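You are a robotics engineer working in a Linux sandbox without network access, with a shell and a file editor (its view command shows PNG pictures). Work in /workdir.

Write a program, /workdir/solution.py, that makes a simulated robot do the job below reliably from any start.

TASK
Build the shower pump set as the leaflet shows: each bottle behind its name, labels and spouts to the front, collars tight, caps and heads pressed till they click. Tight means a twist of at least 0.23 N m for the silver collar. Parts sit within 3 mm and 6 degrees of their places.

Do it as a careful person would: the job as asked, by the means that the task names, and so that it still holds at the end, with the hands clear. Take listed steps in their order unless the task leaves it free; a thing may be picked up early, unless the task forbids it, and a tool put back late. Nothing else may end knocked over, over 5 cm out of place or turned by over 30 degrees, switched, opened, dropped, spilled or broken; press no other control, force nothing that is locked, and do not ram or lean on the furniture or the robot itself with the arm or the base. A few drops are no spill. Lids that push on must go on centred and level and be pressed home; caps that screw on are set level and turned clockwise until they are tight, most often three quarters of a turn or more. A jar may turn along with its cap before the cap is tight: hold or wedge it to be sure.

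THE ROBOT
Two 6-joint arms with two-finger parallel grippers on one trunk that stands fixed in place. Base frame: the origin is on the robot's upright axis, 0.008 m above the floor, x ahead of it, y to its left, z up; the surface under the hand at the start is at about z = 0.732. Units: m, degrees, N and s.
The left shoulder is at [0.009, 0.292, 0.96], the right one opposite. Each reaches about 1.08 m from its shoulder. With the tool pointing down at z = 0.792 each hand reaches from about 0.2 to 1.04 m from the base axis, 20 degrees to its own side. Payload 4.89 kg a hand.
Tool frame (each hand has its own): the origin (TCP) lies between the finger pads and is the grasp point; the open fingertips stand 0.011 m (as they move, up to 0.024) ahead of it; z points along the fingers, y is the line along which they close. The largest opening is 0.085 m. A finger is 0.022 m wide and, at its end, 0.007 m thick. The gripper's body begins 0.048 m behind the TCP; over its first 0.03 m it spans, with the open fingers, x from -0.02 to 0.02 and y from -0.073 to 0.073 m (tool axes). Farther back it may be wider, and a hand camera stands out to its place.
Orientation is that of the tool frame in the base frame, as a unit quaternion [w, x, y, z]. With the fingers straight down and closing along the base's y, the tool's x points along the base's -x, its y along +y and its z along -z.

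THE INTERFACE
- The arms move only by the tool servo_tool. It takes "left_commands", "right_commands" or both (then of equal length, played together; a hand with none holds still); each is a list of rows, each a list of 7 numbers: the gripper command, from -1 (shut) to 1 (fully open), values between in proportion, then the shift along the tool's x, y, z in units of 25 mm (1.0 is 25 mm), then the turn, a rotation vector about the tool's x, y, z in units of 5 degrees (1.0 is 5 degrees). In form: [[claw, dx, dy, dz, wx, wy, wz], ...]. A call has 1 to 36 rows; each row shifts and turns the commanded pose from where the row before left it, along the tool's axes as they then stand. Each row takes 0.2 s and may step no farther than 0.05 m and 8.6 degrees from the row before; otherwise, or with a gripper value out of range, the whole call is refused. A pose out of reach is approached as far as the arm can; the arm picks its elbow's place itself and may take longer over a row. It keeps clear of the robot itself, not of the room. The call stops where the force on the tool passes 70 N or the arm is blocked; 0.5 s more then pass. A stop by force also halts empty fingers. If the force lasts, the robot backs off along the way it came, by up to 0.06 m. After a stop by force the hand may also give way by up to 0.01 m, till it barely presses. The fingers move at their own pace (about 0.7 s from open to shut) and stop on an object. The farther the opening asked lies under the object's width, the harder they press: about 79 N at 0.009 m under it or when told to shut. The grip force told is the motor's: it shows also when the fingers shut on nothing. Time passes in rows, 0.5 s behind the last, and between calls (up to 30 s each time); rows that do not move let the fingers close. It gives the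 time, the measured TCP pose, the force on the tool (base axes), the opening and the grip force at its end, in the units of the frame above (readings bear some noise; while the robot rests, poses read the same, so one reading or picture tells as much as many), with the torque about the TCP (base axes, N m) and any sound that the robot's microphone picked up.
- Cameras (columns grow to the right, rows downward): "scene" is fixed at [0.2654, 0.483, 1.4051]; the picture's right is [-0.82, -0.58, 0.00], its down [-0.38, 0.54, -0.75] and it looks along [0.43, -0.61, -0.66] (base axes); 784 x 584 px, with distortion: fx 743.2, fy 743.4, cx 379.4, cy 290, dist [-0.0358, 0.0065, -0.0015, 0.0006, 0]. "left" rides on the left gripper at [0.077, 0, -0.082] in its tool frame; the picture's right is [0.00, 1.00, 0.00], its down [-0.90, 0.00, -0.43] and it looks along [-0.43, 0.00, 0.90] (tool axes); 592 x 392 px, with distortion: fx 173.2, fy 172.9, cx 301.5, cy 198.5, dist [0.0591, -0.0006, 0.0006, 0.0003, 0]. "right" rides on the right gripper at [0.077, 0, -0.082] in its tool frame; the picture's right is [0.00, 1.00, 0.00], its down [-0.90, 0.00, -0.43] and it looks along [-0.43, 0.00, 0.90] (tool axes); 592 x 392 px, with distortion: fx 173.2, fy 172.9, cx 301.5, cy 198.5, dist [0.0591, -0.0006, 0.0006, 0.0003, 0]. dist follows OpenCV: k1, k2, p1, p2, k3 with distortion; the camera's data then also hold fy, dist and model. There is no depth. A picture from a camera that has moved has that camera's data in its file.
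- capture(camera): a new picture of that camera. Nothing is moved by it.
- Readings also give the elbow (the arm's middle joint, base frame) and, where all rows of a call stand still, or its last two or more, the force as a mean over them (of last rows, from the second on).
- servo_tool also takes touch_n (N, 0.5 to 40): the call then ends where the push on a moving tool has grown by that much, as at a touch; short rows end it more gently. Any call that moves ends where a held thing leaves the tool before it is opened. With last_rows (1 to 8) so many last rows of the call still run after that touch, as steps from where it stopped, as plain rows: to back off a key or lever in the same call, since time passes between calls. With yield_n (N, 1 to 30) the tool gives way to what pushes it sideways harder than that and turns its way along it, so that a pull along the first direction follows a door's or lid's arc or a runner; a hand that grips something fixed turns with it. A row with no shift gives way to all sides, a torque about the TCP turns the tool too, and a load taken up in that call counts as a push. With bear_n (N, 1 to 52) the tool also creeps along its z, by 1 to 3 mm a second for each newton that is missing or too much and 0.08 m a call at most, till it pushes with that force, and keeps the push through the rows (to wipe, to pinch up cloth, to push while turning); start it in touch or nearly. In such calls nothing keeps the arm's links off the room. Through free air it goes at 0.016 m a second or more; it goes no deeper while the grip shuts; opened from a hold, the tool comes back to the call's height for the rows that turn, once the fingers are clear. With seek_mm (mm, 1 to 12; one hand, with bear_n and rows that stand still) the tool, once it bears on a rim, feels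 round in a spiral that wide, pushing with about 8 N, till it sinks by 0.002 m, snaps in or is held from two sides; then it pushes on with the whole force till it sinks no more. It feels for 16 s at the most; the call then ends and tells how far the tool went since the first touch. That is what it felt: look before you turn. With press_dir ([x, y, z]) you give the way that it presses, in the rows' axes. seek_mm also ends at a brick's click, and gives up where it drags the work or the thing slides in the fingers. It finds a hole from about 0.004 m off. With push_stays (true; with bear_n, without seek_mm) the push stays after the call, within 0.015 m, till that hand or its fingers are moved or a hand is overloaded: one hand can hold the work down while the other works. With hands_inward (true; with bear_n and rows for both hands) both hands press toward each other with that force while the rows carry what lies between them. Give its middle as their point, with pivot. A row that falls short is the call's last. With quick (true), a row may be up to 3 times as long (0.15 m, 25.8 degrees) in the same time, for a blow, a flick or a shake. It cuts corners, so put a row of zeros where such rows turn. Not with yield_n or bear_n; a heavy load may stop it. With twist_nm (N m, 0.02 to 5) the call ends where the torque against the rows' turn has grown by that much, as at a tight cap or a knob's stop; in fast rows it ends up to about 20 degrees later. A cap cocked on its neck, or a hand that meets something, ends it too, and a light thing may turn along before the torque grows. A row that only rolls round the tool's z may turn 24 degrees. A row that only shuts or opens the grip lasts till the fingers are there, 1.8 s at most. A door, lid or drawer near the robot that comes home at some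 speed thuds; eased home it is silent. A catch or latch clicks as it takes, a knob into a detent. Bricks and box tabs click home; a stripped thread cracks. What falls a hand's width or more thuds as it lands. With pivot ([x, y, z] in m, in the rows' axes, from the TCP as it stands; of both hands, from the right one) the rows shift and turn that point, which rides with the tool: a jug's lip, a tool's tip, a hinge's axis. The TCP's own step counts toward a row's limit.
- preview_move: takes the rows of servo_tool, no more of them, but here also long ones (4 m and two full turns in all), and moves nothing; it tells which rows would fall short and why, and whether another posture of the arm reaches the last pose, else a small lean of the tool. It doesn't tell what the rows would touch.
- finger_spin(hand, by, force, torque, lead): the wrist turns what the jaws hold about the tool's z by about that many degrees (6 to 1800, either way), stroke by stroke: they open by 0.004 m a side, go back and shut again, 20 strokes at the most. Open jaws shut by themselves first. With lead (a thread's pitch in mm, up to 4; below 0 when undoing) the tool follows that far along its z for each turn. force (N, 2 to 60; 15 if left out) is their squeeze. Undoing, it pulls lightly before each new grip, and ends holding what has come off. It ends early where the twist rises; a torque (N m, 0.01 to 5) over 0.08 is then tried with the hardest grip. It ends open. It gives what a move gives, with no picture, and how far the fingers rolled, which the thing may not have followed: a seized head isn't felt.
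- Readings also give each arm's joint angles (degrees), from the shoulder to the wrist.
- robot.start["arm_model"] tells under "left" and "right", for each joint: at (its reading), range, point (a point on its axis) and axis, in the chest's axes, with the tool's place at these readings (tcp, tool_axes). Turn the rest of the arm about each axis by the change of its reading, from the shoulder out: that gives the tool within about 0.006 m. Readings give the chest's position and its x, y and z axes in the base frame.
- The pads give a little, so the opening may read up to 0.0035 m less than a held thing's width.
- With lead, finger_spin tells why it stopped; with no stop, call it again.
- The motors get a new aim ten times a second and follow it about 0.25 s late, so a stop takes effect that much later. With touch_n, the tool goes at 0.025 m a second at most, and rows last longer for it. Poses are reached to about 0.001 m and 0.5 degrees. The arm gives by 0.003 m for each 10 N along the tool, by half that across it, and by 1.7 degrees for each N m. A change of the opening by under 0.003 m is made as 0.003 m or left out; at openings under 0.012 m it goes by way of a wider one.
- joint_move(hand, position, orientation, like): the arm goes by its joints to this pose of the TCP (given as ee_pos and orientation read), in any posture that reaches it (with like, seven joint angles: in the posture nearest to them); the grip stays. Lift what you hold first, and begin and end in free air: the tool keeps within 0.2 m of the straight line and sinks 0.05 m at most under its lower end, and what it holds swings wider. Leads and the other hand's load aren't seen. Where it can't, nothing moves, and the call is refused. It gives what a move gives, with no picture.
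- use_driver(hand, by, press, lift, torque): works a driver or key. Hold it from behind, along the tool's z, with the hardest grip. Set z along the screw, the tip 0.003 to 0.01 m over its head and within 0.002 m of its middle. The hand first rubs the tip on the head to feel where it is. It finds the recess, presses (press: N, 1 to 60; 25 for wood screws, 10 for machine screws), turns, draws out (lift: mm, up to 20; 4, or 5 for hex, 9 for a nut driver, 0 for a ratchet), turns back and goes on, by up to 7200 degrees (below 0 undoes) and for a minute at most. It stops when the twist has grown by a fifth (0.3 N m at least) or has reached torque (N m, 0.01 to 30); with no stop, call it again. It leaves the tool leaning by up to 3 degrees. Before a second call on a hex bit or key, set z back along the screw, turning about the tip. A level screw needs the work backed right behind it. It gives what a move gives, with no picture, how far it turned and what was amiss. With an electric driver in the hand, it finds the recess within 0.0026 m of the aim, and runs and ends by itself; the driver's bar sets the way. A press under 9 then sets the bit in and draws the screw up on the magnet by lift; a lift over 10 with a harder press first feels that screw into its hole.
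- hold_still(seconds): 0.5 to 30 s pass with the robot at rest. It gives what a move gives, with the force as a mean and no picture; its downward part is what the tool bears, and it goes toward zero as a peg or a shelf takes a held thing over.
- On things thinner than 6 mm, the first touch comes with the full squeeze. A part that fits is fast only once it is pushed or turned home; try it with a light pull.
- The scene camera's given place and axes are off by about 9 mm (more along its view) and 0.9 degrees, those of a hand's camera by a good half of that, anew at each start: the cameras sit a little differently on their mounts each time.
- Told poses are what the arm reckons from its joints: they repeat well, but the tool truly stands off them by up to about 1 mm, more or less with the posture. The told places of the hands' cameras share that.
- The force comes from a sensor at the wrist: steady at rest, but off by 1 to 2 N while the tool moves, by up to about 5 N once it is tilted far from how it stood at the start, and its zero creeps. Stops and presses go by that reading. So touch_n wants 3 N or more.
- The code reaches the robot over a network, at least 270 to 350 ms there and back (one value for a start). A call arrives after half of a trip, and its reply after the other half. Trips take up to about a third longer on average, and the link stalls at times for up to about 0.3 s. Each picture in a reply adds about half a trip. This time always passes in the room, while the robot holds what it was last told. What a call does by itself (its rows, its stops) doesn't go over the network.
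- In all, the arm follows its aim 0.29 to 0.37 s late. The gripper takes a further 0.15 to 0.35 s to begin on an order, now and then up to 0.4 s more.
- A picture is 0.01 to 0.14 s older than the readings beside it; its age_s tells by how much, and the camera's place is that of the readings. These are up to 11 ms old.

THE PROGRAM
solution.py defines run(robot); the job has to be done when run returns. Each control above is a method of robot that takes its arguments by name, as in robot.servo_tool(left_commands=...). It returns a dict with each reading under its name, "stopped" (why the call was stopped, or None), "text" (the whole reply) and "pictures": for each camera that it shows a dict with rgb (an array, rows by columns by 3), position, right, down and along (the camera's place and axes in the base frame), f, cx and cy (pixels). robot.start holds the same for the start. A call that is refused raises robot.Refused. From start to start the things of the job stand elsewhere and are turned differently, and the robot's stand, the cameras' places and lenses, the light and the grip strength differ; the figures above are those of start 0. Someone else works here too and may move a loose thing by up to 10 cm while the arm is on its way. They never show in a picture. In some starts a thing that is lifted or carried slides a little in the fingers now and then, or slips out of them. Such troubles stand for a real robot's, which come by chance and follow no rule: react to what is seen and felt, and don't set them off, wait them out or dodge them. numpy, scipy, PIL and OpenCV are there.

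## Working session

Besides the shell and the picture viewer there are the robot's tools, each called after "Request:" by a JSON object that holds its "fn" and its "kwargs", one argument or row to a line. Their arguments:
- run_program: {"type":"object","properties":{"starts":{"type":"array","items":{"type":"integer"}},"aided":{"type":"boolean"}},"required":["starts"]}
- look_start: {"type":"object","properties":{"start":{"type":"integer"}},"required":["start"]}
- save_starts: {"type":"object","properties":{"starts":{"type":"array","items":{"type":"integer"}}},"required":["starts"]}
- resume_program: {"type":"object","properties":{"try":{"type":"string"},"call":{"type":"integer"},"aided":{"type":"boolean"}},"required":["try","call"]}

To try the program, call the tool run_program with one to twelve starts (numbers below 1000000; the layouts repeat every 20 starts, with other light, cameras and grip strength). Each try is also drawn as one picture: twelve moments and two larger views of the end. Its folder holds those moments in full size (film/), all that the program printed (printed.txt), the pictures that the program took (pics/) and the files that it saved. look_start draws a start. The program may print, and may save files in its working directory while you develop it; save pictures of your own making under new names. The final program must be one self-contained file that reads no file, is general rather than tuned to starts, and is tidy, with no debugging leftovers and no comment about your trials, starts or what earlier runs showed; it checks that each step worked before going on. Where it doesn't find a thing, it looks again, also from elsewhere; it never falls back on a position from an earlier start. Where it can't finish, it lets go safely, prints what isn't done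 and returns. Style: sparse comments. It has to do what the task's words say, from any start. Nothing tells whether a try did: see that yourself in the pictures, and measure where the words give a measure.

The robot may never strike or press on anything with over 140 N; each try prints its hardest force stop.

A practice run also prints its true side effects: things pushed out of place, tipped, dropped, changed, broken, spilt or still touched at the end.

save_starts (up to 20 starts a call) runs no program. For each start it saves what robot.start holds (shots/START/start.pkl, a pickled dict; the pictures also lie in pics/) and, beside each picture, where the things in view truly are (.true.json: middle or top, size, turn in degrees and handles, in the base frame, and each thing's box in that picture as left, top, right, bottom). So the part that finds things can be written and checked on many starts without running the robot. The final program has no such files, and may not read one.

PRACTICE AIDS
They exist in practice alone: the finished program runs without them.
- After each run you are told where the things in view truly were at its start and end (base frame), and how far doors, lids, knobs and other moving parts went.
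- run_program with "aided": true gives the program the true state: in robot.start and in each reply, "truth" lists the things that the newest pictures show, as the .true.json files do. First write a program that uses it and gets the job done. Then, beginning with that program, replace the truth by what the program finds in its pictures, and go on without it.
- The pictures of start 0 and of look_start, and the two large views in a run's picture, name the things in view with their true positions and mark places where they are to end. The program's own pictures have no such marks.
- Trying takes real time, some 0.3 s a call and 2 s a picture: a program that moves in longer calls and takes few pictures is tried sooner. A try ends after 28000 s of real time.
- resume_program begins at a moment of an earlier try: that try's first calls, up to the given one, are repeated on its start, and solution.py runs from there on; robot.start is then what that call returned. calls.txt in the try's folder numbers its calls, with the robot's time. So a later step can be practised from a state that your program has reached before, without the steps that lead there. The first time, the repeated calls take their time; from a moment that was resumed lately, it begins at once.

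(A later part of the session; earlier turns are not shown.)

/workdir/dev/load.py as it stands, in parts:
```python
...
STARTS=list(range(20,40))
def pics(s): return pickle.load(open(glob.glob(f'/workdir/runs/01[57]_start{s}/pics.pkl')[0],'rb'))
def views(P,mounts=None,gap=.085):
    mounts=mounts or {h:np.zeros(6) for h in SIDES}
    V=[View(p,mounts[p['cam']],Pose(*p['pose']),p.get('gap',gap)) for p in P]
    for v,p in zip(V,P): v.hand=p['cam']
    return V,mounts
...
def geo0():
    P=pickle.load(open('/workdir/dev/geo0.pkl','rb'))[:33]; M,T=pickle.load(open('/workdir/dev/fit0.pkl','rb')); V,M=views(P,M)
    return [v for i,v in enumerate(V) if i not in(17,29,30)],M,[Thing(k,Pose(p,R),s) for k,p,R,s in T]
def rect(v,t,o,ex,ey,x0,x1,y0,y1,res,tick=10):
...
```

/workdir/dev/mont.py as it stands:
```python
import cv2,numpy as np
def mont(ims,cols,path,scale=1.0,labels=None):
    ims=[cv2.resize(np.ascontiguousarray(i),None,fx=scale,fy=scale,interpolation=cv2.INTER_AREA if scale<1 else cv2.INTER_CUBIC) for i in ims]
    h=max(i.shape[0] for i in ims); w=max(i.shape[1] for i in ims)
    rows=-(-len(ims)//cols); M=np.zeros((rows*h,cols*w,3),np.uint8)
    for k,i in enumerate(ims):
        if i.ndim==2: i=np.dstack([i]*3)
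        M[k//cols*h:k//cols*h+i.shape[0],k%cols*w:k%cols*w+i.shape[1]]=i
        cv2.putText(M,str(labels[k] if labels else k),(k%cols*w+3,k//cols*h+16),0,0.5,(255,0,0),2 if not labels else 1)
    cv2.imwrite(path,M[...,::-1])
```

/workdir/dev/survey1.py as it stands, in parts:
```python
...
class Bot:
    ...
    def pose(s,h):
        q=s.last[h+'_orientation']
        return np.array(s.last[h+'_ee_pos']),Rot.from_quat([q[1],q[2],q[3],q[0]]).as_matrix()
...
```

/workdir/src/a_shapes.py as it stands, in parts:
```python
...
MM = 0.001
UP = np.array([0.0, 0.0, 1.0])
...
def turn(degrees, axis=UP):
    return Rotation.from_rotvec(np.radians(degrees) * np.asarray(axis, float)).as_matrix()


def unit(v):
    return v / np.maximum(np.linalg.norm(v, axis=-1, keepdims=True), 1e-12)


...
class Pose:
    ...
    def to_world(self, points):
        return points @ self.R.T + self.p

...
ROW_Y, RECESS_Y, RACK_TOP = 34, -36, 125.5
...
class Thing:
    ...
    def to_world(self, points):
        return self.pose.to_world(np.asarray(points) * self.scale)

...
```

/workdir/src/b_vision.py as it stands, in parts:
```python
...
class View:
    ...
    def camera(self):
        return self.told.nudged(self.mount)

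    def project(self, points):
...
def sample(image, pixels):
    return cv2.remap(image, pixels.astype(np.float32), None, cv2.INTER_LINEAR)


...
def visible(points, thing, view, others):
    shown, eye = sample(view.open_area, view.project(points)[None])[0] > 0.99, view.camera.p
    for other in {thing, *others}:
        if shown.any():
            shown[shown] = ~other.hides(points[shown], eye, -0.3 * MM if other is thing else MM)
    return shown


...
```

```bash
cd /workdir; cat >> src/b_vision.py <<'E'


def tint(thing, patch, view, others):
    """The hue (log colour less its mean) of a patch on a thing's front, or None where the view doesn't show it."""
    inner = patch.mean(0) + (patch - patch.mean(0)) * 0.7
    points = thing.to_world(MM * np.linspace(np.linspace(*inner[:2], 7), np.linspace(*inner[:1:-1], 7), 5).reshape(-1, 3))
    shown = visible(points, thing, view, others)
    if shown.mean() < 0.4 or unit(points.mean(0) - view.camera.p) @ thing.pose.R[:, 1] < 0.25:
        return None
    colour = np.log(np.median(sample(view.rgb, view.project(points[shown])[None])[0], axis=0) + 5)
    return colour - colour.mean()


def face_label(bottle, views, others):
    """Turns the bottle's model so that its front is the labelled side; returns its hue, or None if unsure."""
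    start, paleness, hues = bottle.pose, [], []
    for quarter in range(4):
        bottle.pose = start @ Pose(R=turn(90 * quarter))
        pairs = [(tint(bottle, ABOVE_LABEL, view, others), tint(bottle, LABEL, view, others)) for view in views]
        pairs = [(body, label) for body, label in pairs if body is not None and label is not None]
        paleness.append(np.median([(body - label) @ unit(body) for body, label in pairs]) if pairs else np.nan)
        hues += [body for body, _ in pairs]
    bottle.pose = start
    return np.round(paleness,2), np.median(hues, axis=0).round(2)
E
sed -i 's/^LABEL = front_patch(18, 29, 82, -23.8)/LABEL, ABOVE_LABEL = front_patch(18, 29, 82, -23.8), front_patch(16, 86, 96, -23.8)\nNAME_TAGS = [front_patch(27, 3, 12, -66.1, x) for x in SLOT_X]/' src/a_shapes.py
cat > dev/t1.py <<'E'
from load import *
C=pickle.load(open('dev/cal.pkl','rb')); np.set_printoptions(linewidth=200)
A=[];H={}
for s in STARTS:
    M,T=C[s]; V,M=views(pics(s)[:12],M); th=[Thing(k,Pose(p,R),sc) for k,p,R,sc,_ in T]
    for t,u in zip(th,T):
        if t.kind=='bottle': a,h=face_label(t,V,th); A.append(a); H.setdefault(u[-1],[]).append(h)
    for i,p in enumerate(NAME_TAGS):
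        h=[h for v in V if (h:=tint(th[0],p,v,th)) is not None]
        if h: H.setdefault(i,[]).append(np.median(h,0))
A=np.array(A); print(np.sort(A[:,0]),np.sort(A[:,1:][np.isfinite(A[:,1:])])[[0,1,-5,-4,-3,-2,-1]],A[np.isnan(A[:,0])])
for k,h in H.items(): print(k,len(h),np.min(h,0).round(2),np.max(h,0).round(2))
V,M,th=geo0(); mont([rect(V[k],th[0],(0,-66,0),(1,0,0),UP,-130,130,-5,25,.25) for k in(8,11)],1,'pics/m.png')
E
python3 dev/t1.py
```

```text
[0.14 0.16 0.19 0.21 0.21 0.22 0.22 0.22 0.22 0.22 0.23 0.23 0.24 0.24 0.25 0.25 0.25 0.27 0.29 0.29 0.35 0.41 0.42 0.43 0.43 0.43 0.45 0.45 0.45 0.45 0.46 0.46 0.47 0.48 0.52 0.55 0.58 0.61 0.61
 0.62 0.68 0.68 0.68 0.72 0.72 0.72 0.72 0.76 0.77 0.79 0.82 0.84  nan  nan  nan  nan  nan  nan  nan  nan] [-0.06 -0.06  0.06  0.06  0.06  0.07  0.07] [[  nan   nan   nan  0.01]
 [  nan  0.01 -0.01   nan]
 [  nan -0.01  0.01   nan]
 [  nan -0.06 -0.03   nan]
 [  nan  0.    0.07   nan]
 [  nan  0.05  0.03  0.02]
 [  nan   nan  0.01  0.01]
 [  nan   nan  0.02  0.01]]
shampoo refill bottle 20 [ 0.36  0.06 -0.78] [ 0.63  0.22 -0.47]
conditioner refill bottle 20 [-0.16  0.17 -0.16] [-0.06  0.25 -0.02]
body wash refill bottle 20 [-0.46 -0.02  0.2 ] [-0.27  0.11  0.42]
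0 16 [ 0.09 -0.03 -0.23] [ 0.21  0.06 -0.09]
1 16 [-0.11  0.04 -0.09] [0.   0.14 0.04]
2 16 [-0.19 -0.02  0.03] [-0.06  0.07  0.18]
```

View /workdir/pics/m.png

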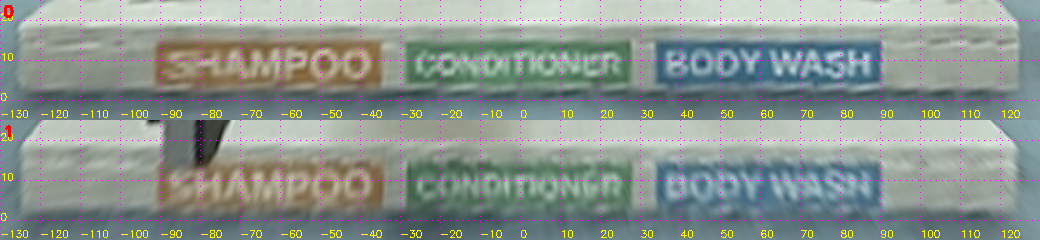

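```bash
cd /workdir && ls -la . src dev runs | head -120 && cat src/a_shapes.py
```

```text
.:
total 48
drwxr-xr-x  8 agent agent 4096 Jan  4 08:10 .
drwxr-xr-x 22 root  root  4096 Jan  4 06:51 ..
drwxr-xr-x  2 agent agent 4096 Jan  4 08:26 dev
drwxr-xr-x  2 agent agent 4096 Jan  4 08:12 pics
drwxr-xr-x 36 agent agent 4096 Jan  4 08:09 runs
drwxr-xr-x 22 agent agent 4096 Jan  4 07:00 shots
-rw-r--r--  1 agent agent 4775 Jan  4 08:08 solution.py
drwxr-xr-x  2 agent agent 4096 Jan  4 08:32 src
drwxr-xr-x  3 agent agent 4096 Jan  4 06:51 start0
-rw-r--r--  1 agent agent  632 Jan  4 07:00 tr.py

dev:
total 33052
drwxr-xr-x 2 agent agent     4096 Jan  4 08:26 .
drwxr-xr-x 8 agent agent     4096 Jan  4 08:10 ..
-rw-r--r-- 1 agent agent     3837 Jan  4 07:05 ba.py
-rw-r--r-- 1 agent agent    68339 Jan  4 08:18 cal.pkl
-rw-r--r-- 1 agent agent      293 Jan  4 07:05 cal0.pkl
-rw-r--r-- 1 agent agent    66405 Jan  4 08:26 det.pkl
-rw-r--r-- 1 agent agent     3944 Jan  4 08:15 fit0.pkl
-rw-r--r-- 1 agent agent 25170933 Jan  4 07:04 geo0.pkl
-rw-r--r-- 1 agent agent  4181188 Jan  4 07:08 grip0.pkl
-rw-r--r-- 1 agent agent  4194824 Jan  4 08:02 head0.pkl
-rw-r--r-- 1 agent agent     4206 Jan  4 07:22 lib0.py
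-rw-r--r-- 1 agent agent     4131 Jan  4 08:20 load.py
-rw-r--r-- 1 agent agent      647 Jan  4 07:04 mont.py
-rw-r--r-- 1 agent agent     3453 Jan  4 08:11 mounts.pkl
-rw-r--r-- 1 agent agent     5756 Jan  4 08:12 old_sift.py
-rw-r--r-- 1 agent agent     1076 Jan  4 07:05 ortho.py
-rw-r--r-- 1 agent agent     7219 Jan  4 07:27 phys1.py
-rw-r--r-- 1 agent agent     7701 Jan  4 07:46 phys2.py
-rw-r--r-- 1 agent agent     5558 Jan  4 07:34 phys_head.py
-rw-r--r-- 1 agent agent    24104 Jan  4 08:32 sol.py
-rw-r--r-- 1 agent agent     6839 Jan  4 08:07 survey1.py
-rw-r--r-- 1 agent agent      801 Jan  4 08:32 t1.py
-rw-r--r-- 1 agent agent      663 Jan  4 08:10 t_cal.py
-rw-r--r-- 1 agent agent      486 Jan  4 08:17 t_cal2.py
-rw-r--r-- 1 agent agent     1625 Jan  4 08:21 t_det.py
-rw-r--r-- 1 agent agent     2137 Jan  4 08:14 t_dims.py
-rw-r--r-- 1 agent agent      657 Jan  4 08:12 t_fit.py
-rw-r--r-- 1 agent agent     2447 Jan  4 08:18 t_hand.py
-rw-r--r-- 1 agent agent     1861 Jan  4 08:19 t_hand2.py
-rw-r--r-- 1 agent agent     1701 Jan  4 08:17 t_intr.py

runs:
total 144
drwxr-xr-x 36 agent agent 4096 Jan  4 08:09 .
drwxr-xr-x  8 agent agent 4096 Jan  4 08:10 ..
drwxr-xr-x  4 agent agent 4096 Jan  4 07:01 002_start0
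drwxr-xr-x  4 agent agent 4096 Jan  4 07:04 003_start0
drwxr-xr-x  4 agent agent 4096 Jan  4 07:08 004_start0
drwxr-xr-x  4 agent agent 4096 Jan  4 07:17 005_start0
drwxr-xr-x  4 agent agent 4096 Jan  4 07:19 006_start0
drwxr-xr-x  3 agent agent 4096 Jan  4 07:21 007_start0
drwxr-xr-x  4 agent agent 4096 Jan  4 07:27 008_start0
drwxr-xr-x  4 agent agent 4096 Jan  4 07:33 009_start0
drwxr-xr-x  4 agent agent 4096 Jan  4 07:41 010_start0
drwxr-xr-x  4 agent agent 4096 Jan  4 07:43 011_start0
drwxr-xr-x  4 agent agent 4096 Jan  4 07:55 012_start0
drwxr-xr-x  4 agent agent 4096 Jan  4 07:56 013_start0
drwxr-xr-x  4 agent agent 4096 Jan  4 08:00 014_start0
drwxr-xr-x  4 agent agent 4096 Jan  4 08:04 015_start21
drwxr-xr-x  4 agent agent 4096 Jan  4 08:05 015_start22
drwxr-xr-x  4 agent agent 4096 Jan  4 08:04 015_start23
drwxr-xr-x  4 agent agent 4096 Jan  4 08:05 015_start25
drwxr-xr-x  4 agent agent 4096 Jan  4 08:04 015_start26
drwxr-xr-x  4 agent agent 4096 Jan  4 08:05 015_start27
drwxr-xr-x  4 agent agent 4096 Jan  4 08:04 015_start29
drwxr-xr-x  4 agent agent 4096 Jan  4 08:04 015_start31
drwxr-xr-x  4 agent agent 4096 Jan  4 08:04 015_start33
drwxr-xr-x  4 agent agent 4096 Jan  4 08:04 015_start34
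drwxr-xr-x  4 agent agent 4096 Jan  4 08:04 015_start36
drwxr-xr-x  4 agent agent 4096 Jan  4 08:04 015_start39
drwxr-xr-x  4 agent agent 4096 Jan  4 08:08 016_start0
drwxr-xr-x  4 agent agent 4096 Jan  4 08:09 017_start20
drwxr-xr-x  4 agent agent 4096 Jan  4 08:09 017_start24
drwxr-xr-x  4 agent agent 4096 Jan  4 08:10 017_start28
drwxr-xr-x  4 agent agent 4096 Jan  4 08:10 017_start30
drwxr-xr-x  4 agent agent 4096 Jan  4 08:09 017_start32
drwxr-xr-x  4 agent agent 4096 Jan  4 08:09 017_start35
drwxr-xr-x  4 agent agent 4096 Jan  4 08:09 017_start37
drwxr-xr-x  4 agent agent 4096 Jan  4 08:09 017_start38

src:
total 32
drwxr-xr-x 2 agent agent  4096 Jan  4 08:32 .
drwxr-xr-x 8 agent agent  4096 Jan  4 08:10 ..
-rw-r--r-- 1 agent agent  8104 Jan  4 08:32 a_shapes.py
-rw-r--r-- 1 agent agent 16000 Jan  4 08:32 b_vision.py
"""Builds the shower pump set: finds the parts with the hand cameras and fits them in the leaflet's order."""
import copy
import functools
import itertools

import cv2
import numpy as np
from scipy import fft, ndimage
from scipy.spatial import ConvexHull, cKDTree
from scipy.spatial.transform import Rotation

MM = 0.001
UP = np.array([0.0, 0.0, 1.0])
SIDES = {'left': 1, 'right': -1}


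def turn(degrees, axis=UP):
    return Rotation.from_rotvec(np.radians(degrees) * np.asarray(axis, float)).as_matrix()


def unit(v):
    return v / np.maximum(np.linalg.norm(v, axis=-1, keepdims=True), 1e-12)


def wrap(degrees):
    return (degrees + 180) % 360 - 180


def heading(v):
    return np.degrees(np.arctan2(v[1], v[0]))


class Pose:
    def __init__(self, p=(0, 0, 0), R=np.eye(3)):
        self.p, self.R = np.array(p, float), R

    def __matmul__(self, other):
        return Pose(self.p + self.R @ other.p, self.R @ other.R)

    def inverse(self):
        return Pose(-self.p @ self.R, self.R.T)

    def to_world(self, points):
        return points @ self.R.T + self.p

    def to_local(self, points):
        return (points - self.p) @ self.R

    def shifted(self, by):
        return Pose(self.p + by, self.R)

    def raised(self, by):
        return self.shifted(by * UP)

    def nudged(self, twist):
        return self @ Pose(twist[:3], Rotation.from_rotvec(twist[3:]).as_matrix())

    @property
    def yaw(self):
        return heading(self.R[:, 0])

    @property
    def tilt(self):
        return np.degrees(np.arccos(np.clip(self.R[2, 2], -1, 1)))


# Shapes, in mm for a set of nominal size. The front of every part is its -y side.

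def oblong(half_x, half_y, z, corner=0.0, x=0.0, y=0.0):
    n = 6 if corner else 1
    angle = (np.arange(4 * n) + 0.5) * np.pi / (2 * n)
    way = np.c_[np.cos(angle), np.sin(angle)]
    flat = np.sign(way) * [half_x - corner, half_y - corner] + way * corner / np.cos(angle[0]) + [x, y]
    return np.c_[flat, np.full(4 * n, z)]


def circle(radius, z, x=0.0, y=0.0):
    return oblong(radius, radius, z, radius, x, y)


def block(half_x, half_y, bottom, top, **place):
    return np.r_[oblong(half_x, half_y, bottom, **place), oblong(half_x, half_y, top, **place)]


def lathe(*profile, **place):
    return np.vstack([circle(radius, z, **place) for radius, z in profile])


def front_patch(half_x, bottom, top, y, x=0.0):
    return oblong(half_x, (top - bottom) / 2, y, x=x, y=(top + bottom) / 2)[:, [0, 2, 1]]


class Shape:
    """Convex pieces and outlines drawn on their faces, sampled as edge points."""

    def __init__(self, pieces, outlines=(), spacing=2.5):
        self.pieces = [piece * MM for piece in pieces]
        self.corners = np.vstack(self.pieces)
        self.planes, edges = [], []
        for piece in self.pieces:
            hull = ConvexHull(piece)
            self.planes.append(np.unique(hull.equations.round(6), axis=0))
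            normals = hull.equations[:, :3]
            for face, k in np.ndindex(hull.neighbors.shape):
                other = hull.neighbors[face, k]
                bend = normals[face] @ normals[other]
                if face < other and bend < 0.9999:
                    edges.append((*piece[np.delete(hull.simplices[face], k)], normals[face], normals[other], bend < 0.6))
        for line in outlines:
            normal = unit(np.cross(line[1] - line[0], line[2] - line[1]))
            edges += [(a * MM, b * MM, normal, normal, True) for a, b in zip(line, np.roll(line, -1, axis=0))]
        rows = []
        for a, b, left, right, sharp in edges:
            length = np.linalg.norm(b - a)
            n = max(1, round(length / (spacing * MM)))
            rows += [(*a + (b - a) * (i + 0.5) / n, *(b - a) / n, *left, *right, sharp) for i in range(n)]
        rows = np.array(rows)
        self.points, self.steps, self.left, self.right = np.hsplit(rows[:, :12], 4)
        self.sharp = rows[:, 12] > 0
        self.middle = (self.corners.min(0) + self.corners.max(0)) / 2
        self.core = self.middle + (self.points[::5] - self.middle) * 0.85


SLOT_X, POST_X, RACK_X = (-62, 0, 62), (-110, 110), (-45, 0, 45)
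ROW_Y, RECESS_Y, RACK_TOP = 34, -36, 125.5
LABEL, ABOVE_LABEL = front_patch(18, 29, 82, -23.8), front_patch(16, 86, 96, -23.8)
NAME_TAGS = [front_patch(27, 3, 12, -66.1, x) for x in SLOT_X]
SHAPES = {
    'stand': Shape([block(125, 34, 0, 18, y=-32), block(125, 32, 0, 36, y=ROW_Y)]
                   + [lathe((5.8, 36), (5.8, 113.5), x=x, y=ROW_Y) for x in POST_X]
                   + [lathe((3.5, 113.5), (3.5, 134), x=x, y=ROW_Y) for x in POST_X],
                   [oblong(25, 25, 36, x=x, y=ROW_Y) for x in SLOT_X], 4),
    'tray': Shape([block(94.7, 20.8, 0, 16.5, corner=4)], spacing=4),
    'grate': Shape([block(90.6, 16.4, 2, 7), lathe((6.8, 7), (6.8, 23.5))],
                   [oblong(3.2, 11.6, 7, x=14.47 * (k - 5.5)) for k in range(12)], 4),
    'bottle': Shape([np.r_[block(23.7, 23.7, 0, 97, corner=6.7), oblong(22, 22, 99, 5)], lathe((11.7, 99), (11.7, 123.5))],
                    [circle(9.4, 123.5), LABEL], 4),
    'plate': Shape([block(125, 23, 0, 10)], [circle(13.3, 10, x) for x in SLOT_X] + [circle(4.4, 10, x) for x in POST_X], 4),
    'cap': Shape([lathe((9.3, 0), (9.3, 16), (8, 18.5), (3.5, 20.5))]),
    'pump': Shape([lathe((11.5, 0), (11.5, 2.7)), lathe((7, 2.7), (7, 28)), lathe((3.6, 28), (3.6, 38)),
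                   lathe((6, -28), (6, 0)), lathe((2.7, -109), (2.7, -28))]),
    'collar': Shape([lathe((15.8, 0), (15.6, 15.6))], [circle(7.4, 15.6)]),
    'head': Shape([lathe((10.8, 0), (10.8, 18), (8.8, 20)),
                   np.r_[block(3.8, 18, 14.5, 18.2, y=-27.8), block(2.8, 18, 13.5, 19.2, y=-27)]]),
    'rack': Shape([block(75, 20, 118, RACK_TOP), block(75, 39, 0, 10)] + [block(4, 20, 10, 118, x=x) for x in (-71, 71)], spacing=5),
}
SYMMETRY = dict(stand=360, head=360, tray=180, grate=180, plate=180, rack=180, bottle=90, cap=0, pump=0, collar=0)


class Thing:
    def __init__(self, kind, pose, scale):
        self.kind, self.name, self.shape, self.pose, self.scale = kind, kind, SHAPES[kind], pose, scale

    def to_world(self, points):
        return self.pose.to_world(np.asarray(points) * self.scale)

    def to_local(self, points):
        return self.pose.to_local(points) / self.scale

    @property
    def corners(self):
        return self.to_world(self.shape.corners)

    def edges(self, eye):
        """Points on the contours and creases that face the eye, and the steps between them."""
        shape = self.shape
        sight = self.to_local(eye) - shape.points
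        left, right = (sight * shape.left).sum(1) > 0, (sight * shape.right).sum(1) > 0
        shown = np.where(shape.sharp, left | right, left ^ right)
        return self.to_world(shape.points[shown]), shape.steps[shown] @ self.pose.R.T * self.scale

    def contains(self, points):
        local = self.to_local(points)
        return np.any([(local @ planes[:, :3].T + planes[:, 3]).max(1) < 0 for planes in self.shape.planes], axis=0)

    def overlaps(self, other):
        if np.linalg.norm(self.pose.p - other.pose.p) > 0.3:
            return False
        return any(a.contains(b.to_world(b.shape.core)).any() for a, b in ((self, other), (other, self)))

    def hides(self, points, eye, margin):
        start, end = self.to_local(points), self.to_local(eye)
        hidden = np.zeros(len(points), bool)
        way = unit(start - end)
        for piece, planes in zip(self.shape.pieces, self.shape.planes):
            middle = piece.mean(0) - end
            radius = np.linalg.norm(np.ptp(piece, axis=0)) * 0.6 + margin
            near = np.flatnonzero(middle @ middle - (way @ middle) ** 2 < radius ** 2)
            if len(near):
                a = start[near] @ planes[:, :3].T + planes[:, 3] - margin
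                b = planes[:, :3] @ end + planes[:, 3] - margin
                cut = a / (a - b + 1e-12)
                enter, leave = np.where(a > b, cut, 0).max(1), np.where(a > b, 1, cut).min(1)
                hidden[near] |= np.maximum(enter, 0) < np.minimum(leave, 1)
        return hidden
```

```bash
cd /workdir && cat src/b_vision.py
```

```text
def fingertip(gap):
    """How far the fingertips stand ahead of the TCP."""
    return -0.03315 + np.sqrt(0.05715 ** 2 - (gap / 2 - 0.0058) ** 2)


def hand_boxes(gap):
    """The hand as boxes (x0, x1, y0, y1, z0, z1) in tool axes, each mirrored in y."""
    pad, tip = gap / 2 / MM, fingertip(gap) / MM
    elbow = 62 + pad / 4
    boxes = [(-11.5, 11.5, pad, pad + 7.5, tip - 38, tip), (-7.5, 7.5, pad + 7, pad + 14, tip - 38, tip - 6),
             (-16, 16, pad - 2, pad + 24, -48, tip - 38), (-19.5, 19.5, pad - 8, pad + 13, -48, tip - 42),
             (-19.5, 19.5, 0, 44, -107, -48), (-14, 14, 0, (pad + 28 + elbow) / 2, -60, tip - 54),
             (-14, 14, 0, elbow + 1, -97, -52), (-39, 39, 0, 39, -200, -107), (-57, -30, 0, 25, -125, -86),
             (39, 105, 0, 15, -130, -78), (-65, 65, 0, 65, -300, -182)]
    return np.array(boxes) * MM


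# Seeing

class View:
    """A hand camera's picture. `mount` corrects the told camera pose and is shared by that camera's views."""

    def __init__(self, picture, mount, tool, gap):
        self.rgb, self.mount, self.tool, self.gap = np.asarray(picture['rgb']), mount, tool, gap
        u, _, vt = np.linalg.svd(np.array([picture['right'], picture['down'], picture['along']]).T)
        self.told = Pose(picture['position'], u @ vt)
        self.focal = np.array([picture['f'], picture.get('fy', picture['f'])])
        self.centre = np.array([picture['cx'], picture['cy']]) - 0.5
        self.dist = np.array(picture.get('dist', np.zeros(5)), float)

    @property
    def camera(self):
        return self.told.nudged(self.mount)

    def project(self, points):
        q = self.camera.to_local(points)
        depth = np.maximum(q[..., 2], 1e-4)
        x, y = q[..., 0] / depth, q[..., 1] / depth
        r2 = x * x + y * y
        k1, k2, p1, p2, k3 = self.dist
        grow = r2 * (k1 + r2 * (k2 + r2 * k3))
        bend = np.stack([x * grow + 2 * p1 * x * y + p2 * (r2 + 2 * x * x),
                         y * grow + 2 * p2 * x * y + p1 * (r2 + 2 * y * y)], -1)
        return (np.stack([x, y], -1) + bend * (r2 < 7)[..., None]) * self.focal + self.centre

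    def rays(self, pixels):
        plain = ((pixels - self.centre) / self.focal).reshape(-1, 1, 2)
        flat = cv2.undistortPointsIter(plain, np.eye(3), self.dist, None, None, (3, 30, 1e-6))[:, 0]
        return unit(np.c_[flat, np.ones(len(flat))])

    def open_area(self):
        """1 where the hand doesn't block the picture."""
        mask = np.zeros(self.rgb.shape[:2], np.uint8)
        mask[2:-2, 2:-2] = 1
        for box, side in itertools.product(hand_boxes(self.gap)[:7], (1, -1)):
            corners = np.array(list(itertools.product(box[0:2], box[2:4] * side, box[4:6])))
            pixels = np.clip(self.project(self.tool.to_world(corners)), -3000, 3000)
            cv2.fillConvexPoly(mask, cv2.convexHull(pixels.round().astype(np.int32)), 0)
        return cv2.erode(mask, np.ones((5, 5), np.uint8)).astype(np.float32)

    def slopes(self):
        smooth = cv2.GaussianBlur(self.rgb.astype(np.float32), (0, 0), 0.6)
        return [cv2.Scharr(smooth, -1, dx, 1 - dx, scale=1 / 32) for dx in (1, 0)]


def sample(image, pixels):
    return cv2.remap(image, pixels.astype(np.float32), None, cv2.INTER_LINEAR)


class Match:
    """Edge points of a model in one view, and the picture's edges along each point's normal."""
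    OFFSETS = np.arange(-12, 12.1, 0.5)

    def __init__(self, view, points, steps):
        self.points, self.pull, self.weight = points, np.zeros((0, 3)), np.zeros(0)
        self.peaks = self.trust = np.zeros((0, 5))
        if not len(points):
            return
        pixels = view.project(points)
        rates = np.stack([view.project(points + 1e-5 * axis) - pixels for axis in np.eye(3)], 1) / 1e-5
        along = np.einsum('nk,nkj->nj', steps, rates)
        normal = unit(along[:, ::-1] * [1, -1])
        self.pull = np.einsum('nkj,nj->nk', rates, normal)
        self.weight = np.minimum(np.linalg.norm(along, axis=1) / 4, 1)
        spots = pixels[:, None] + self.OFFSETS[:, None] * normal[:, None]
        gx, gy = (sum(sample(slope, spots + k * along[:, None]) for k in (-0.35, 0, 0.35)) / 3 for slope in view.slopes)
        nx, ny = normal.T[:, :, None, None]
        across, aside = np.linalg.norm(gx * nx + gy * ny, axis=2), np.linalg.norm(gx * ny - gy * nx, axis=2)
        before, here, after = across[:, :-2], across[:, 1:-1], across[:, 2:]
        strength = np.maximum(here - 1.5 * aside[:, 1:-1], 0) * (here > before) * (here >= after)
        place = self.OFFSETS[1:-1] + 0.25 * np.clip((after - before) / np.maximum(2 * here - before - after, 1e-6), -1, 1)
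        best = np.argsort(-strength, axis=1)[:, :5]
        self.peaks, strength = np.take_along_axis(place, best, 1), np.take_along_axis(strength, best, 1)
        self.trust = strength ** 2 / (strength ** 2 + 25) * np.sqrt(strength / (strength[:, :1] + 1e-6))

    def rates(self, frame):
        """Pixels moved along each normal for each unit of a twist in that frame."""
        return np.c_[self.pull @ frame.R, np.cross(self.points - frame.p, self.pull) @ frame.R]

    @property
    def hits(self):
        return self.weight @ (self.trust * np.exp(-0.5 * self.peaks ** 2)).max(1)


def visible(points, thing, view, others):
    shown, eye = sample(view.open_area, view.project(points)[None])[0] > 0.99, view.camera.p
    for other in {thing, *others}:
        if shown.any():
            shown[shown] = ~other.hides(points[shown], eye, -0.3 * MM if other is thing else MM)
    return shown


def match(thing, view, others):
    points, steps = thing.edges(view.camera.p)
    shown = visible(points, thing, view, others)
    return Match(view, points[shown], steps[shown])


def settle(matches, rates, so_far, search):
    """The step, in units of the prior's spread, that best lays the edge points on edges."""
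    peaks, trust, weight = (np.concatenate([getattr(m, key) for m in matches]) for key in ('peaks', 'trust', 'weight'))

    def closeness(step, blur):
        return trust * np.exp(-0.5 * ((peaks - (rates @ step)[:, None]) / blur) ** 2)

    def merit(step, blur):
        return weight @ closeness(step, blur).max(1) - 0.3 * ((so_far + step) ** 2).sum()

    def descend(step):
        for blur in (2, 1.6, 1.3, 1, 0.8, 0.7, 0.6, 0.6)[0 if search else 3:]:
            share = closeness(step, blur)
            share *= (weight / (share.sum(1) + 0.1))[:, None]
            step = np.linalg.solve(rates.T * share.sum(1) @ rates + 0.5 * np.eye(len(step)),
                                   rates.T @ (share * peaks).sum(1) - 0.5 * so_far)
        return step

    guesses = np.random.default_rng(0).normal(size=(search, len(so_far)))
    starts = [0 * so_far] + sorted(guesses, key=lambda step: -merit(step, 1.5))[:4]
    return max(map(descend, starts), key=lambda step: merit(step, 0.8))


def spread(x=0.0, y=0.0, z=0.0, roll=0.0, pitch=0.0, yaw=0.0):
    return np.r_[np.array([x, y, z]) * MM, np.radians([roll, pitch, yaw])]


def fit(group, views, others, slack, frame=None):
    """Moves a rigid group of things onto its edges in the views; returns the share of its edges that was found."""
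    frame, total = frame or group[0].pose, np.zeros(6)
    for search in (200, 0):
        matches = [match(thing, view, others) for thing in group for view in views]
        if sum(m.weight.sum() for m in matches) < 3:
            return 0.0
        step = settle(matches, np.vstack([m.rates(frame) for m in matches]) * slack, total, search)
        total += step
        change = frame.nudged(step * slack) @ frame.inverse()
        frame = change @ frame
        for thing in group:
            thing.pose = change @ thing.pose
    return sum(m.hits for m in matches) / sum(m.weight.sum() for m in matches)


HAND_OUTLINE = MM * np.array([
    [(4, 42.6, 11.1), (-8, 42.6, 10.9)], [(-10.9, 42.5, 6), (-11.1, 42.5, -22)],
    [(6.5, 66.1, -32.6), (6.5, 61.9, -31)], [(12.2, 73.1, -40.7), (12.1, 71.4, -55.1)],
    [(9.7, 14, -48), (9.7, 8.3, -48)], [(9.7, 6, -48.5), (9.7, 1.2, -49.8)]])


def fit_mount(views, slack):
    """Corrects a camera's mount until the open hand's outline lies where its pictures show it."""
    view = copy.copy(views[0])
    vars(view).pop('slopes', None)
    told = [v.tool.inverse() @ v.told for v in views]
    view.told = Pose(np.mean([t.p for t in told], 0), Rotation.from_matrix([t.R for t in told]).mean().as_matrix())
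    view.rgb = np.mean([v.rgb for v in views], 0)
    lines = np.r_[HAND_OUTLINE, HAND_OUTLINE * [1, -1, 1]]
    points = np.linspace(lines[:, 0], lines[:, 1], 10).reshape(-1, 3)
    steps = np.tile((lines[:, 1] - lines[:, 0]) / 10, (10, 1))
    if not view.mount.any():
        slope = np.hypot(*view.slopes).sum(2) / (view.rgb.sum(2) + 60)
        shifts = np.mgrid[-18:18:1.5, -18:18:1.5, -30:30:1.5].reshape(3, -1).T * MM
        pixels = view.project(points - (shifts @ view.told.R.T)[:, None])
        view.mount[:3] = shifts[np.sqrt(sample(cv2.GaussianBlur(slope, (0, 0), 2), pixels)).sum(1).argmax()]
    total = np.zeros(6)
    for search in (1, 0, 0):
        found = Match(view, points, steps)
        found.weight[:] = 10
        step = settle([found], -found.rates(view.camera) * slack, total, search)
        total += step
        view.mount += step * slack


def calibrate(things, views, table):
    """Fits the things, their common size, the table's height and the camera mounts together; returns that height."""
    mounts = list({id(view.mount): view.mount for view in views}.values())
    slack = np.array([spread(5, 5, yaw=5)] * len(things) + [spread(0.05, 0.05, 0.05, 0.3, 0.3, 0.3)] * len(mounts))
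    slack = np.r_[slack.ravel(), 0.03, 0.005]
    for search in (1, 0, 0):
        matches, rates = [], []
        for view, thing in itertools.product(views, things):
            found = match(thing, view, things)
            own, camera = found.rates(thing.pose), -found.rates(view.camera)
            growth = (found.pull * (found.points - [*thing.pose.p[:2], table])).sum(1)
            rates.append(np.column_stack([own * (t is thing) for t in things] + [camera * (m is view.mount) for m in mounts]
                                         + [growth, found.pull[:, 2]]))
            matches.append(found)
        *twists, growth, rise = settle(matches, np.vstack(rates) * slack, 0 * slack, search) * slack
        twists = np.reshape(twists, (-1, 6))
        for thing, twist in zip(things, twists):
            thing.pose = thing.pose.nudged(twist).raised(rise + growth * (thing.pose.p[2] - table))
            thing.scale *= 1 + growth
        for mount, twist in zip(mounts, twists[len(things):]):
            mount += twist
        table += rise
    return table


class Overhead:
    """The edges of several views laid onto level planes over an area (x0, x1, y0, y1)."""
    STEP = 2 * MM

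    def __init__(self, views, area):
        self.views, self.origin, self.levels = views, np.array(area[::2]), {}
        self.size = [fft.next_fast_len(int(np.ptp(span) / self.STEP)) for span in (area[:2], area[2:])]
        self.xy = self.origin + np.dstack(np.indices(self.size)) * self.STEP

    def pictures(self, z):
        coarse = cv2.resize(np.dstack([self.xy, np.full(self.size, z)]), [n // 3 for n in self.size[::-1]])
        for view in self.views:
            sight = view.camera.p - coarse
            detail = sight[..., 2] ** 2 / np.linalg.norm(sight, axis=2) ** 4
            maps = cv2.resize(np.dstack([view.project(coarse), detail]).astype(np.float32), self.size[::-1])
            yield sample(view.rgb, maps[..., :2]).astype(np.float32), sample(view.open_area, maps[..., :2]) * maps[..., 2]

    def edges(self, z):
        """Edge strength, with twice the edge normal's angle as its phase."""
        total, weights = 0, 0.3
        for flat, weight in self.pictures(z):
            gx, gy = (cv2.Sobel(flat, -1, dy, 1 - dy, scale=1 / 8) for dy in (0, 1))
            edge = ((gx + 1j * gy) ** 2).sum(2)
            total, weights = total + weight * edge / (abs(edge) + 60), weights + weight
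        return total / weights

    def spectrum(self, z):
        key = round(z / (2 * MM))
        if key not in self.levels:
            self.levels[key] = fft.fft2(ndimage.gaussian_filter(self.edges(key * 2 * MM), 0.7))
        return self.levels[key]

    def search(self, thing, count):
        """The best places and turns for a thing that keeps its height and its lean."""
        points, steps = thing.edges(thing.pose.p + 100 * UP)
        flat = (points[:, :2] - thing.pose.p[:2]) @ [1, 1j] / self.STEP
        along = steps[:, :2] @ [1, 1j]
        share = abs(along) / abs(along).sum()
        level = np.round((points[:, 2].max() - points[:, 2]) / (8 * MM))
        groups = [level == k for k in set(level) if share[level == k].sum() > 0.12]
        period = SYMMETRY[thing.kind] if thing.pose.tilt % 180 < 1 else 360
        best, best_yaw = np.full(self.size, -1.0), np.zeros(self.size)
        for yaw in np.arange(0, period + 0.1, min(120 / abs(flat).max(), 8)):
            spin, total = np.exp(1j * np.radians(yaw)), 0
            for group in groups:
                template, spots = np.zeros(self.size, np.complex64), np.round(flat[group] * spin)
                np.add.at(template, (spots.real.astype(int), spots.imag.astype(int)),
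                          -share[group] * np.exp(2j * np.angle(along[group] * spin)))
                total = total + self.spectrum(points[group, 2].mean()) * fft.fft2(template).conj()
            score = fft.ifft2(total).real
            best_yaw[score > best] = yaw
            best = np.maximum(best, score)
        peaks = best == ndimage.maximum_filter(best, 9)
        return [(score, Pose([*xy, thing.pose.p[2]], turn(yaw) @ thing.pose.R)) for score, xy, yaw in
                sorted(zip(best[peaks], self.xy[peaks], best_yaw[peaks]), key=lambda peak: -peak[0])[:count]]


def candidates(kind, rest, scale, overhead, known, count):
    """Likely places of a kind of thing, best first, each with the share of its edges that the views show."""
    found = []
    for score, pose in overhead.search(Thing(kind, rest, scale), 200):
        thing = Thing(kind, pose, scale)
        if not any(thing.overlaps(other) for other in known):
            shown = fit([thing], overhead.views, known, spread(2, 2, yaw=3), Pose(pose.p))
            thing.top = score
            found.append((shown, thing))
            if len(found) == count:
                break
    return sorted(found, key=lambda pair: -pair[0] - pair[1].top)


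def tint(thing, patch, view, others):
    """The hue (log colour less its mean) of a patch on a thing's front, or None where the view doesn't show it."""
    inner = patch.mean(0) + (patch - patch.mean(0)) * 0.7
    points = thing.to_world(MM * np.linspace(np.linspace(*inner[:2], 7), np.linspace(*inner[:1:-1], 7), 5).reshape(-1, 3))
    shown = visible(points, thing, view, others)
    if shown.mean() < 0.4 or unit(points.mean(0) - view.camera.p) @ thing.pose.R[:, 1] < 0.25:
        return None
    colour = np.log(np.median(sample(view.rgb, view.project(points[shown])[None])[0], axis=0) + 5)
    return colour - colour.mean()


def face_label(bottle, views, others):
    """Turns the bottle's model so that its front is the labelled side; returns its hue, or None if unsure."""
    start, paleness, hues = bottle.pose, [], []
    for quarter in range(4):
        bottle.pose = start @ Pose(R=turn(90 * quarter))
        pairs = [(tint(bottle, ABOVE_LABEL, view, others), tint(bottle, LABEL, view, others)) for view in views]
        pairs = [(body, label) for body, label in pairs if body is not None and label is not None]
        paleness.append(np.median([(body - label) @ unit(body) for body, label in pairs]) if pairs else np.nan)
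        hues += [body for body, _ in pairs]
    bottle.pose = start
    return np.round(paleness,2), np.median(hues, axis=0).round(2)
```

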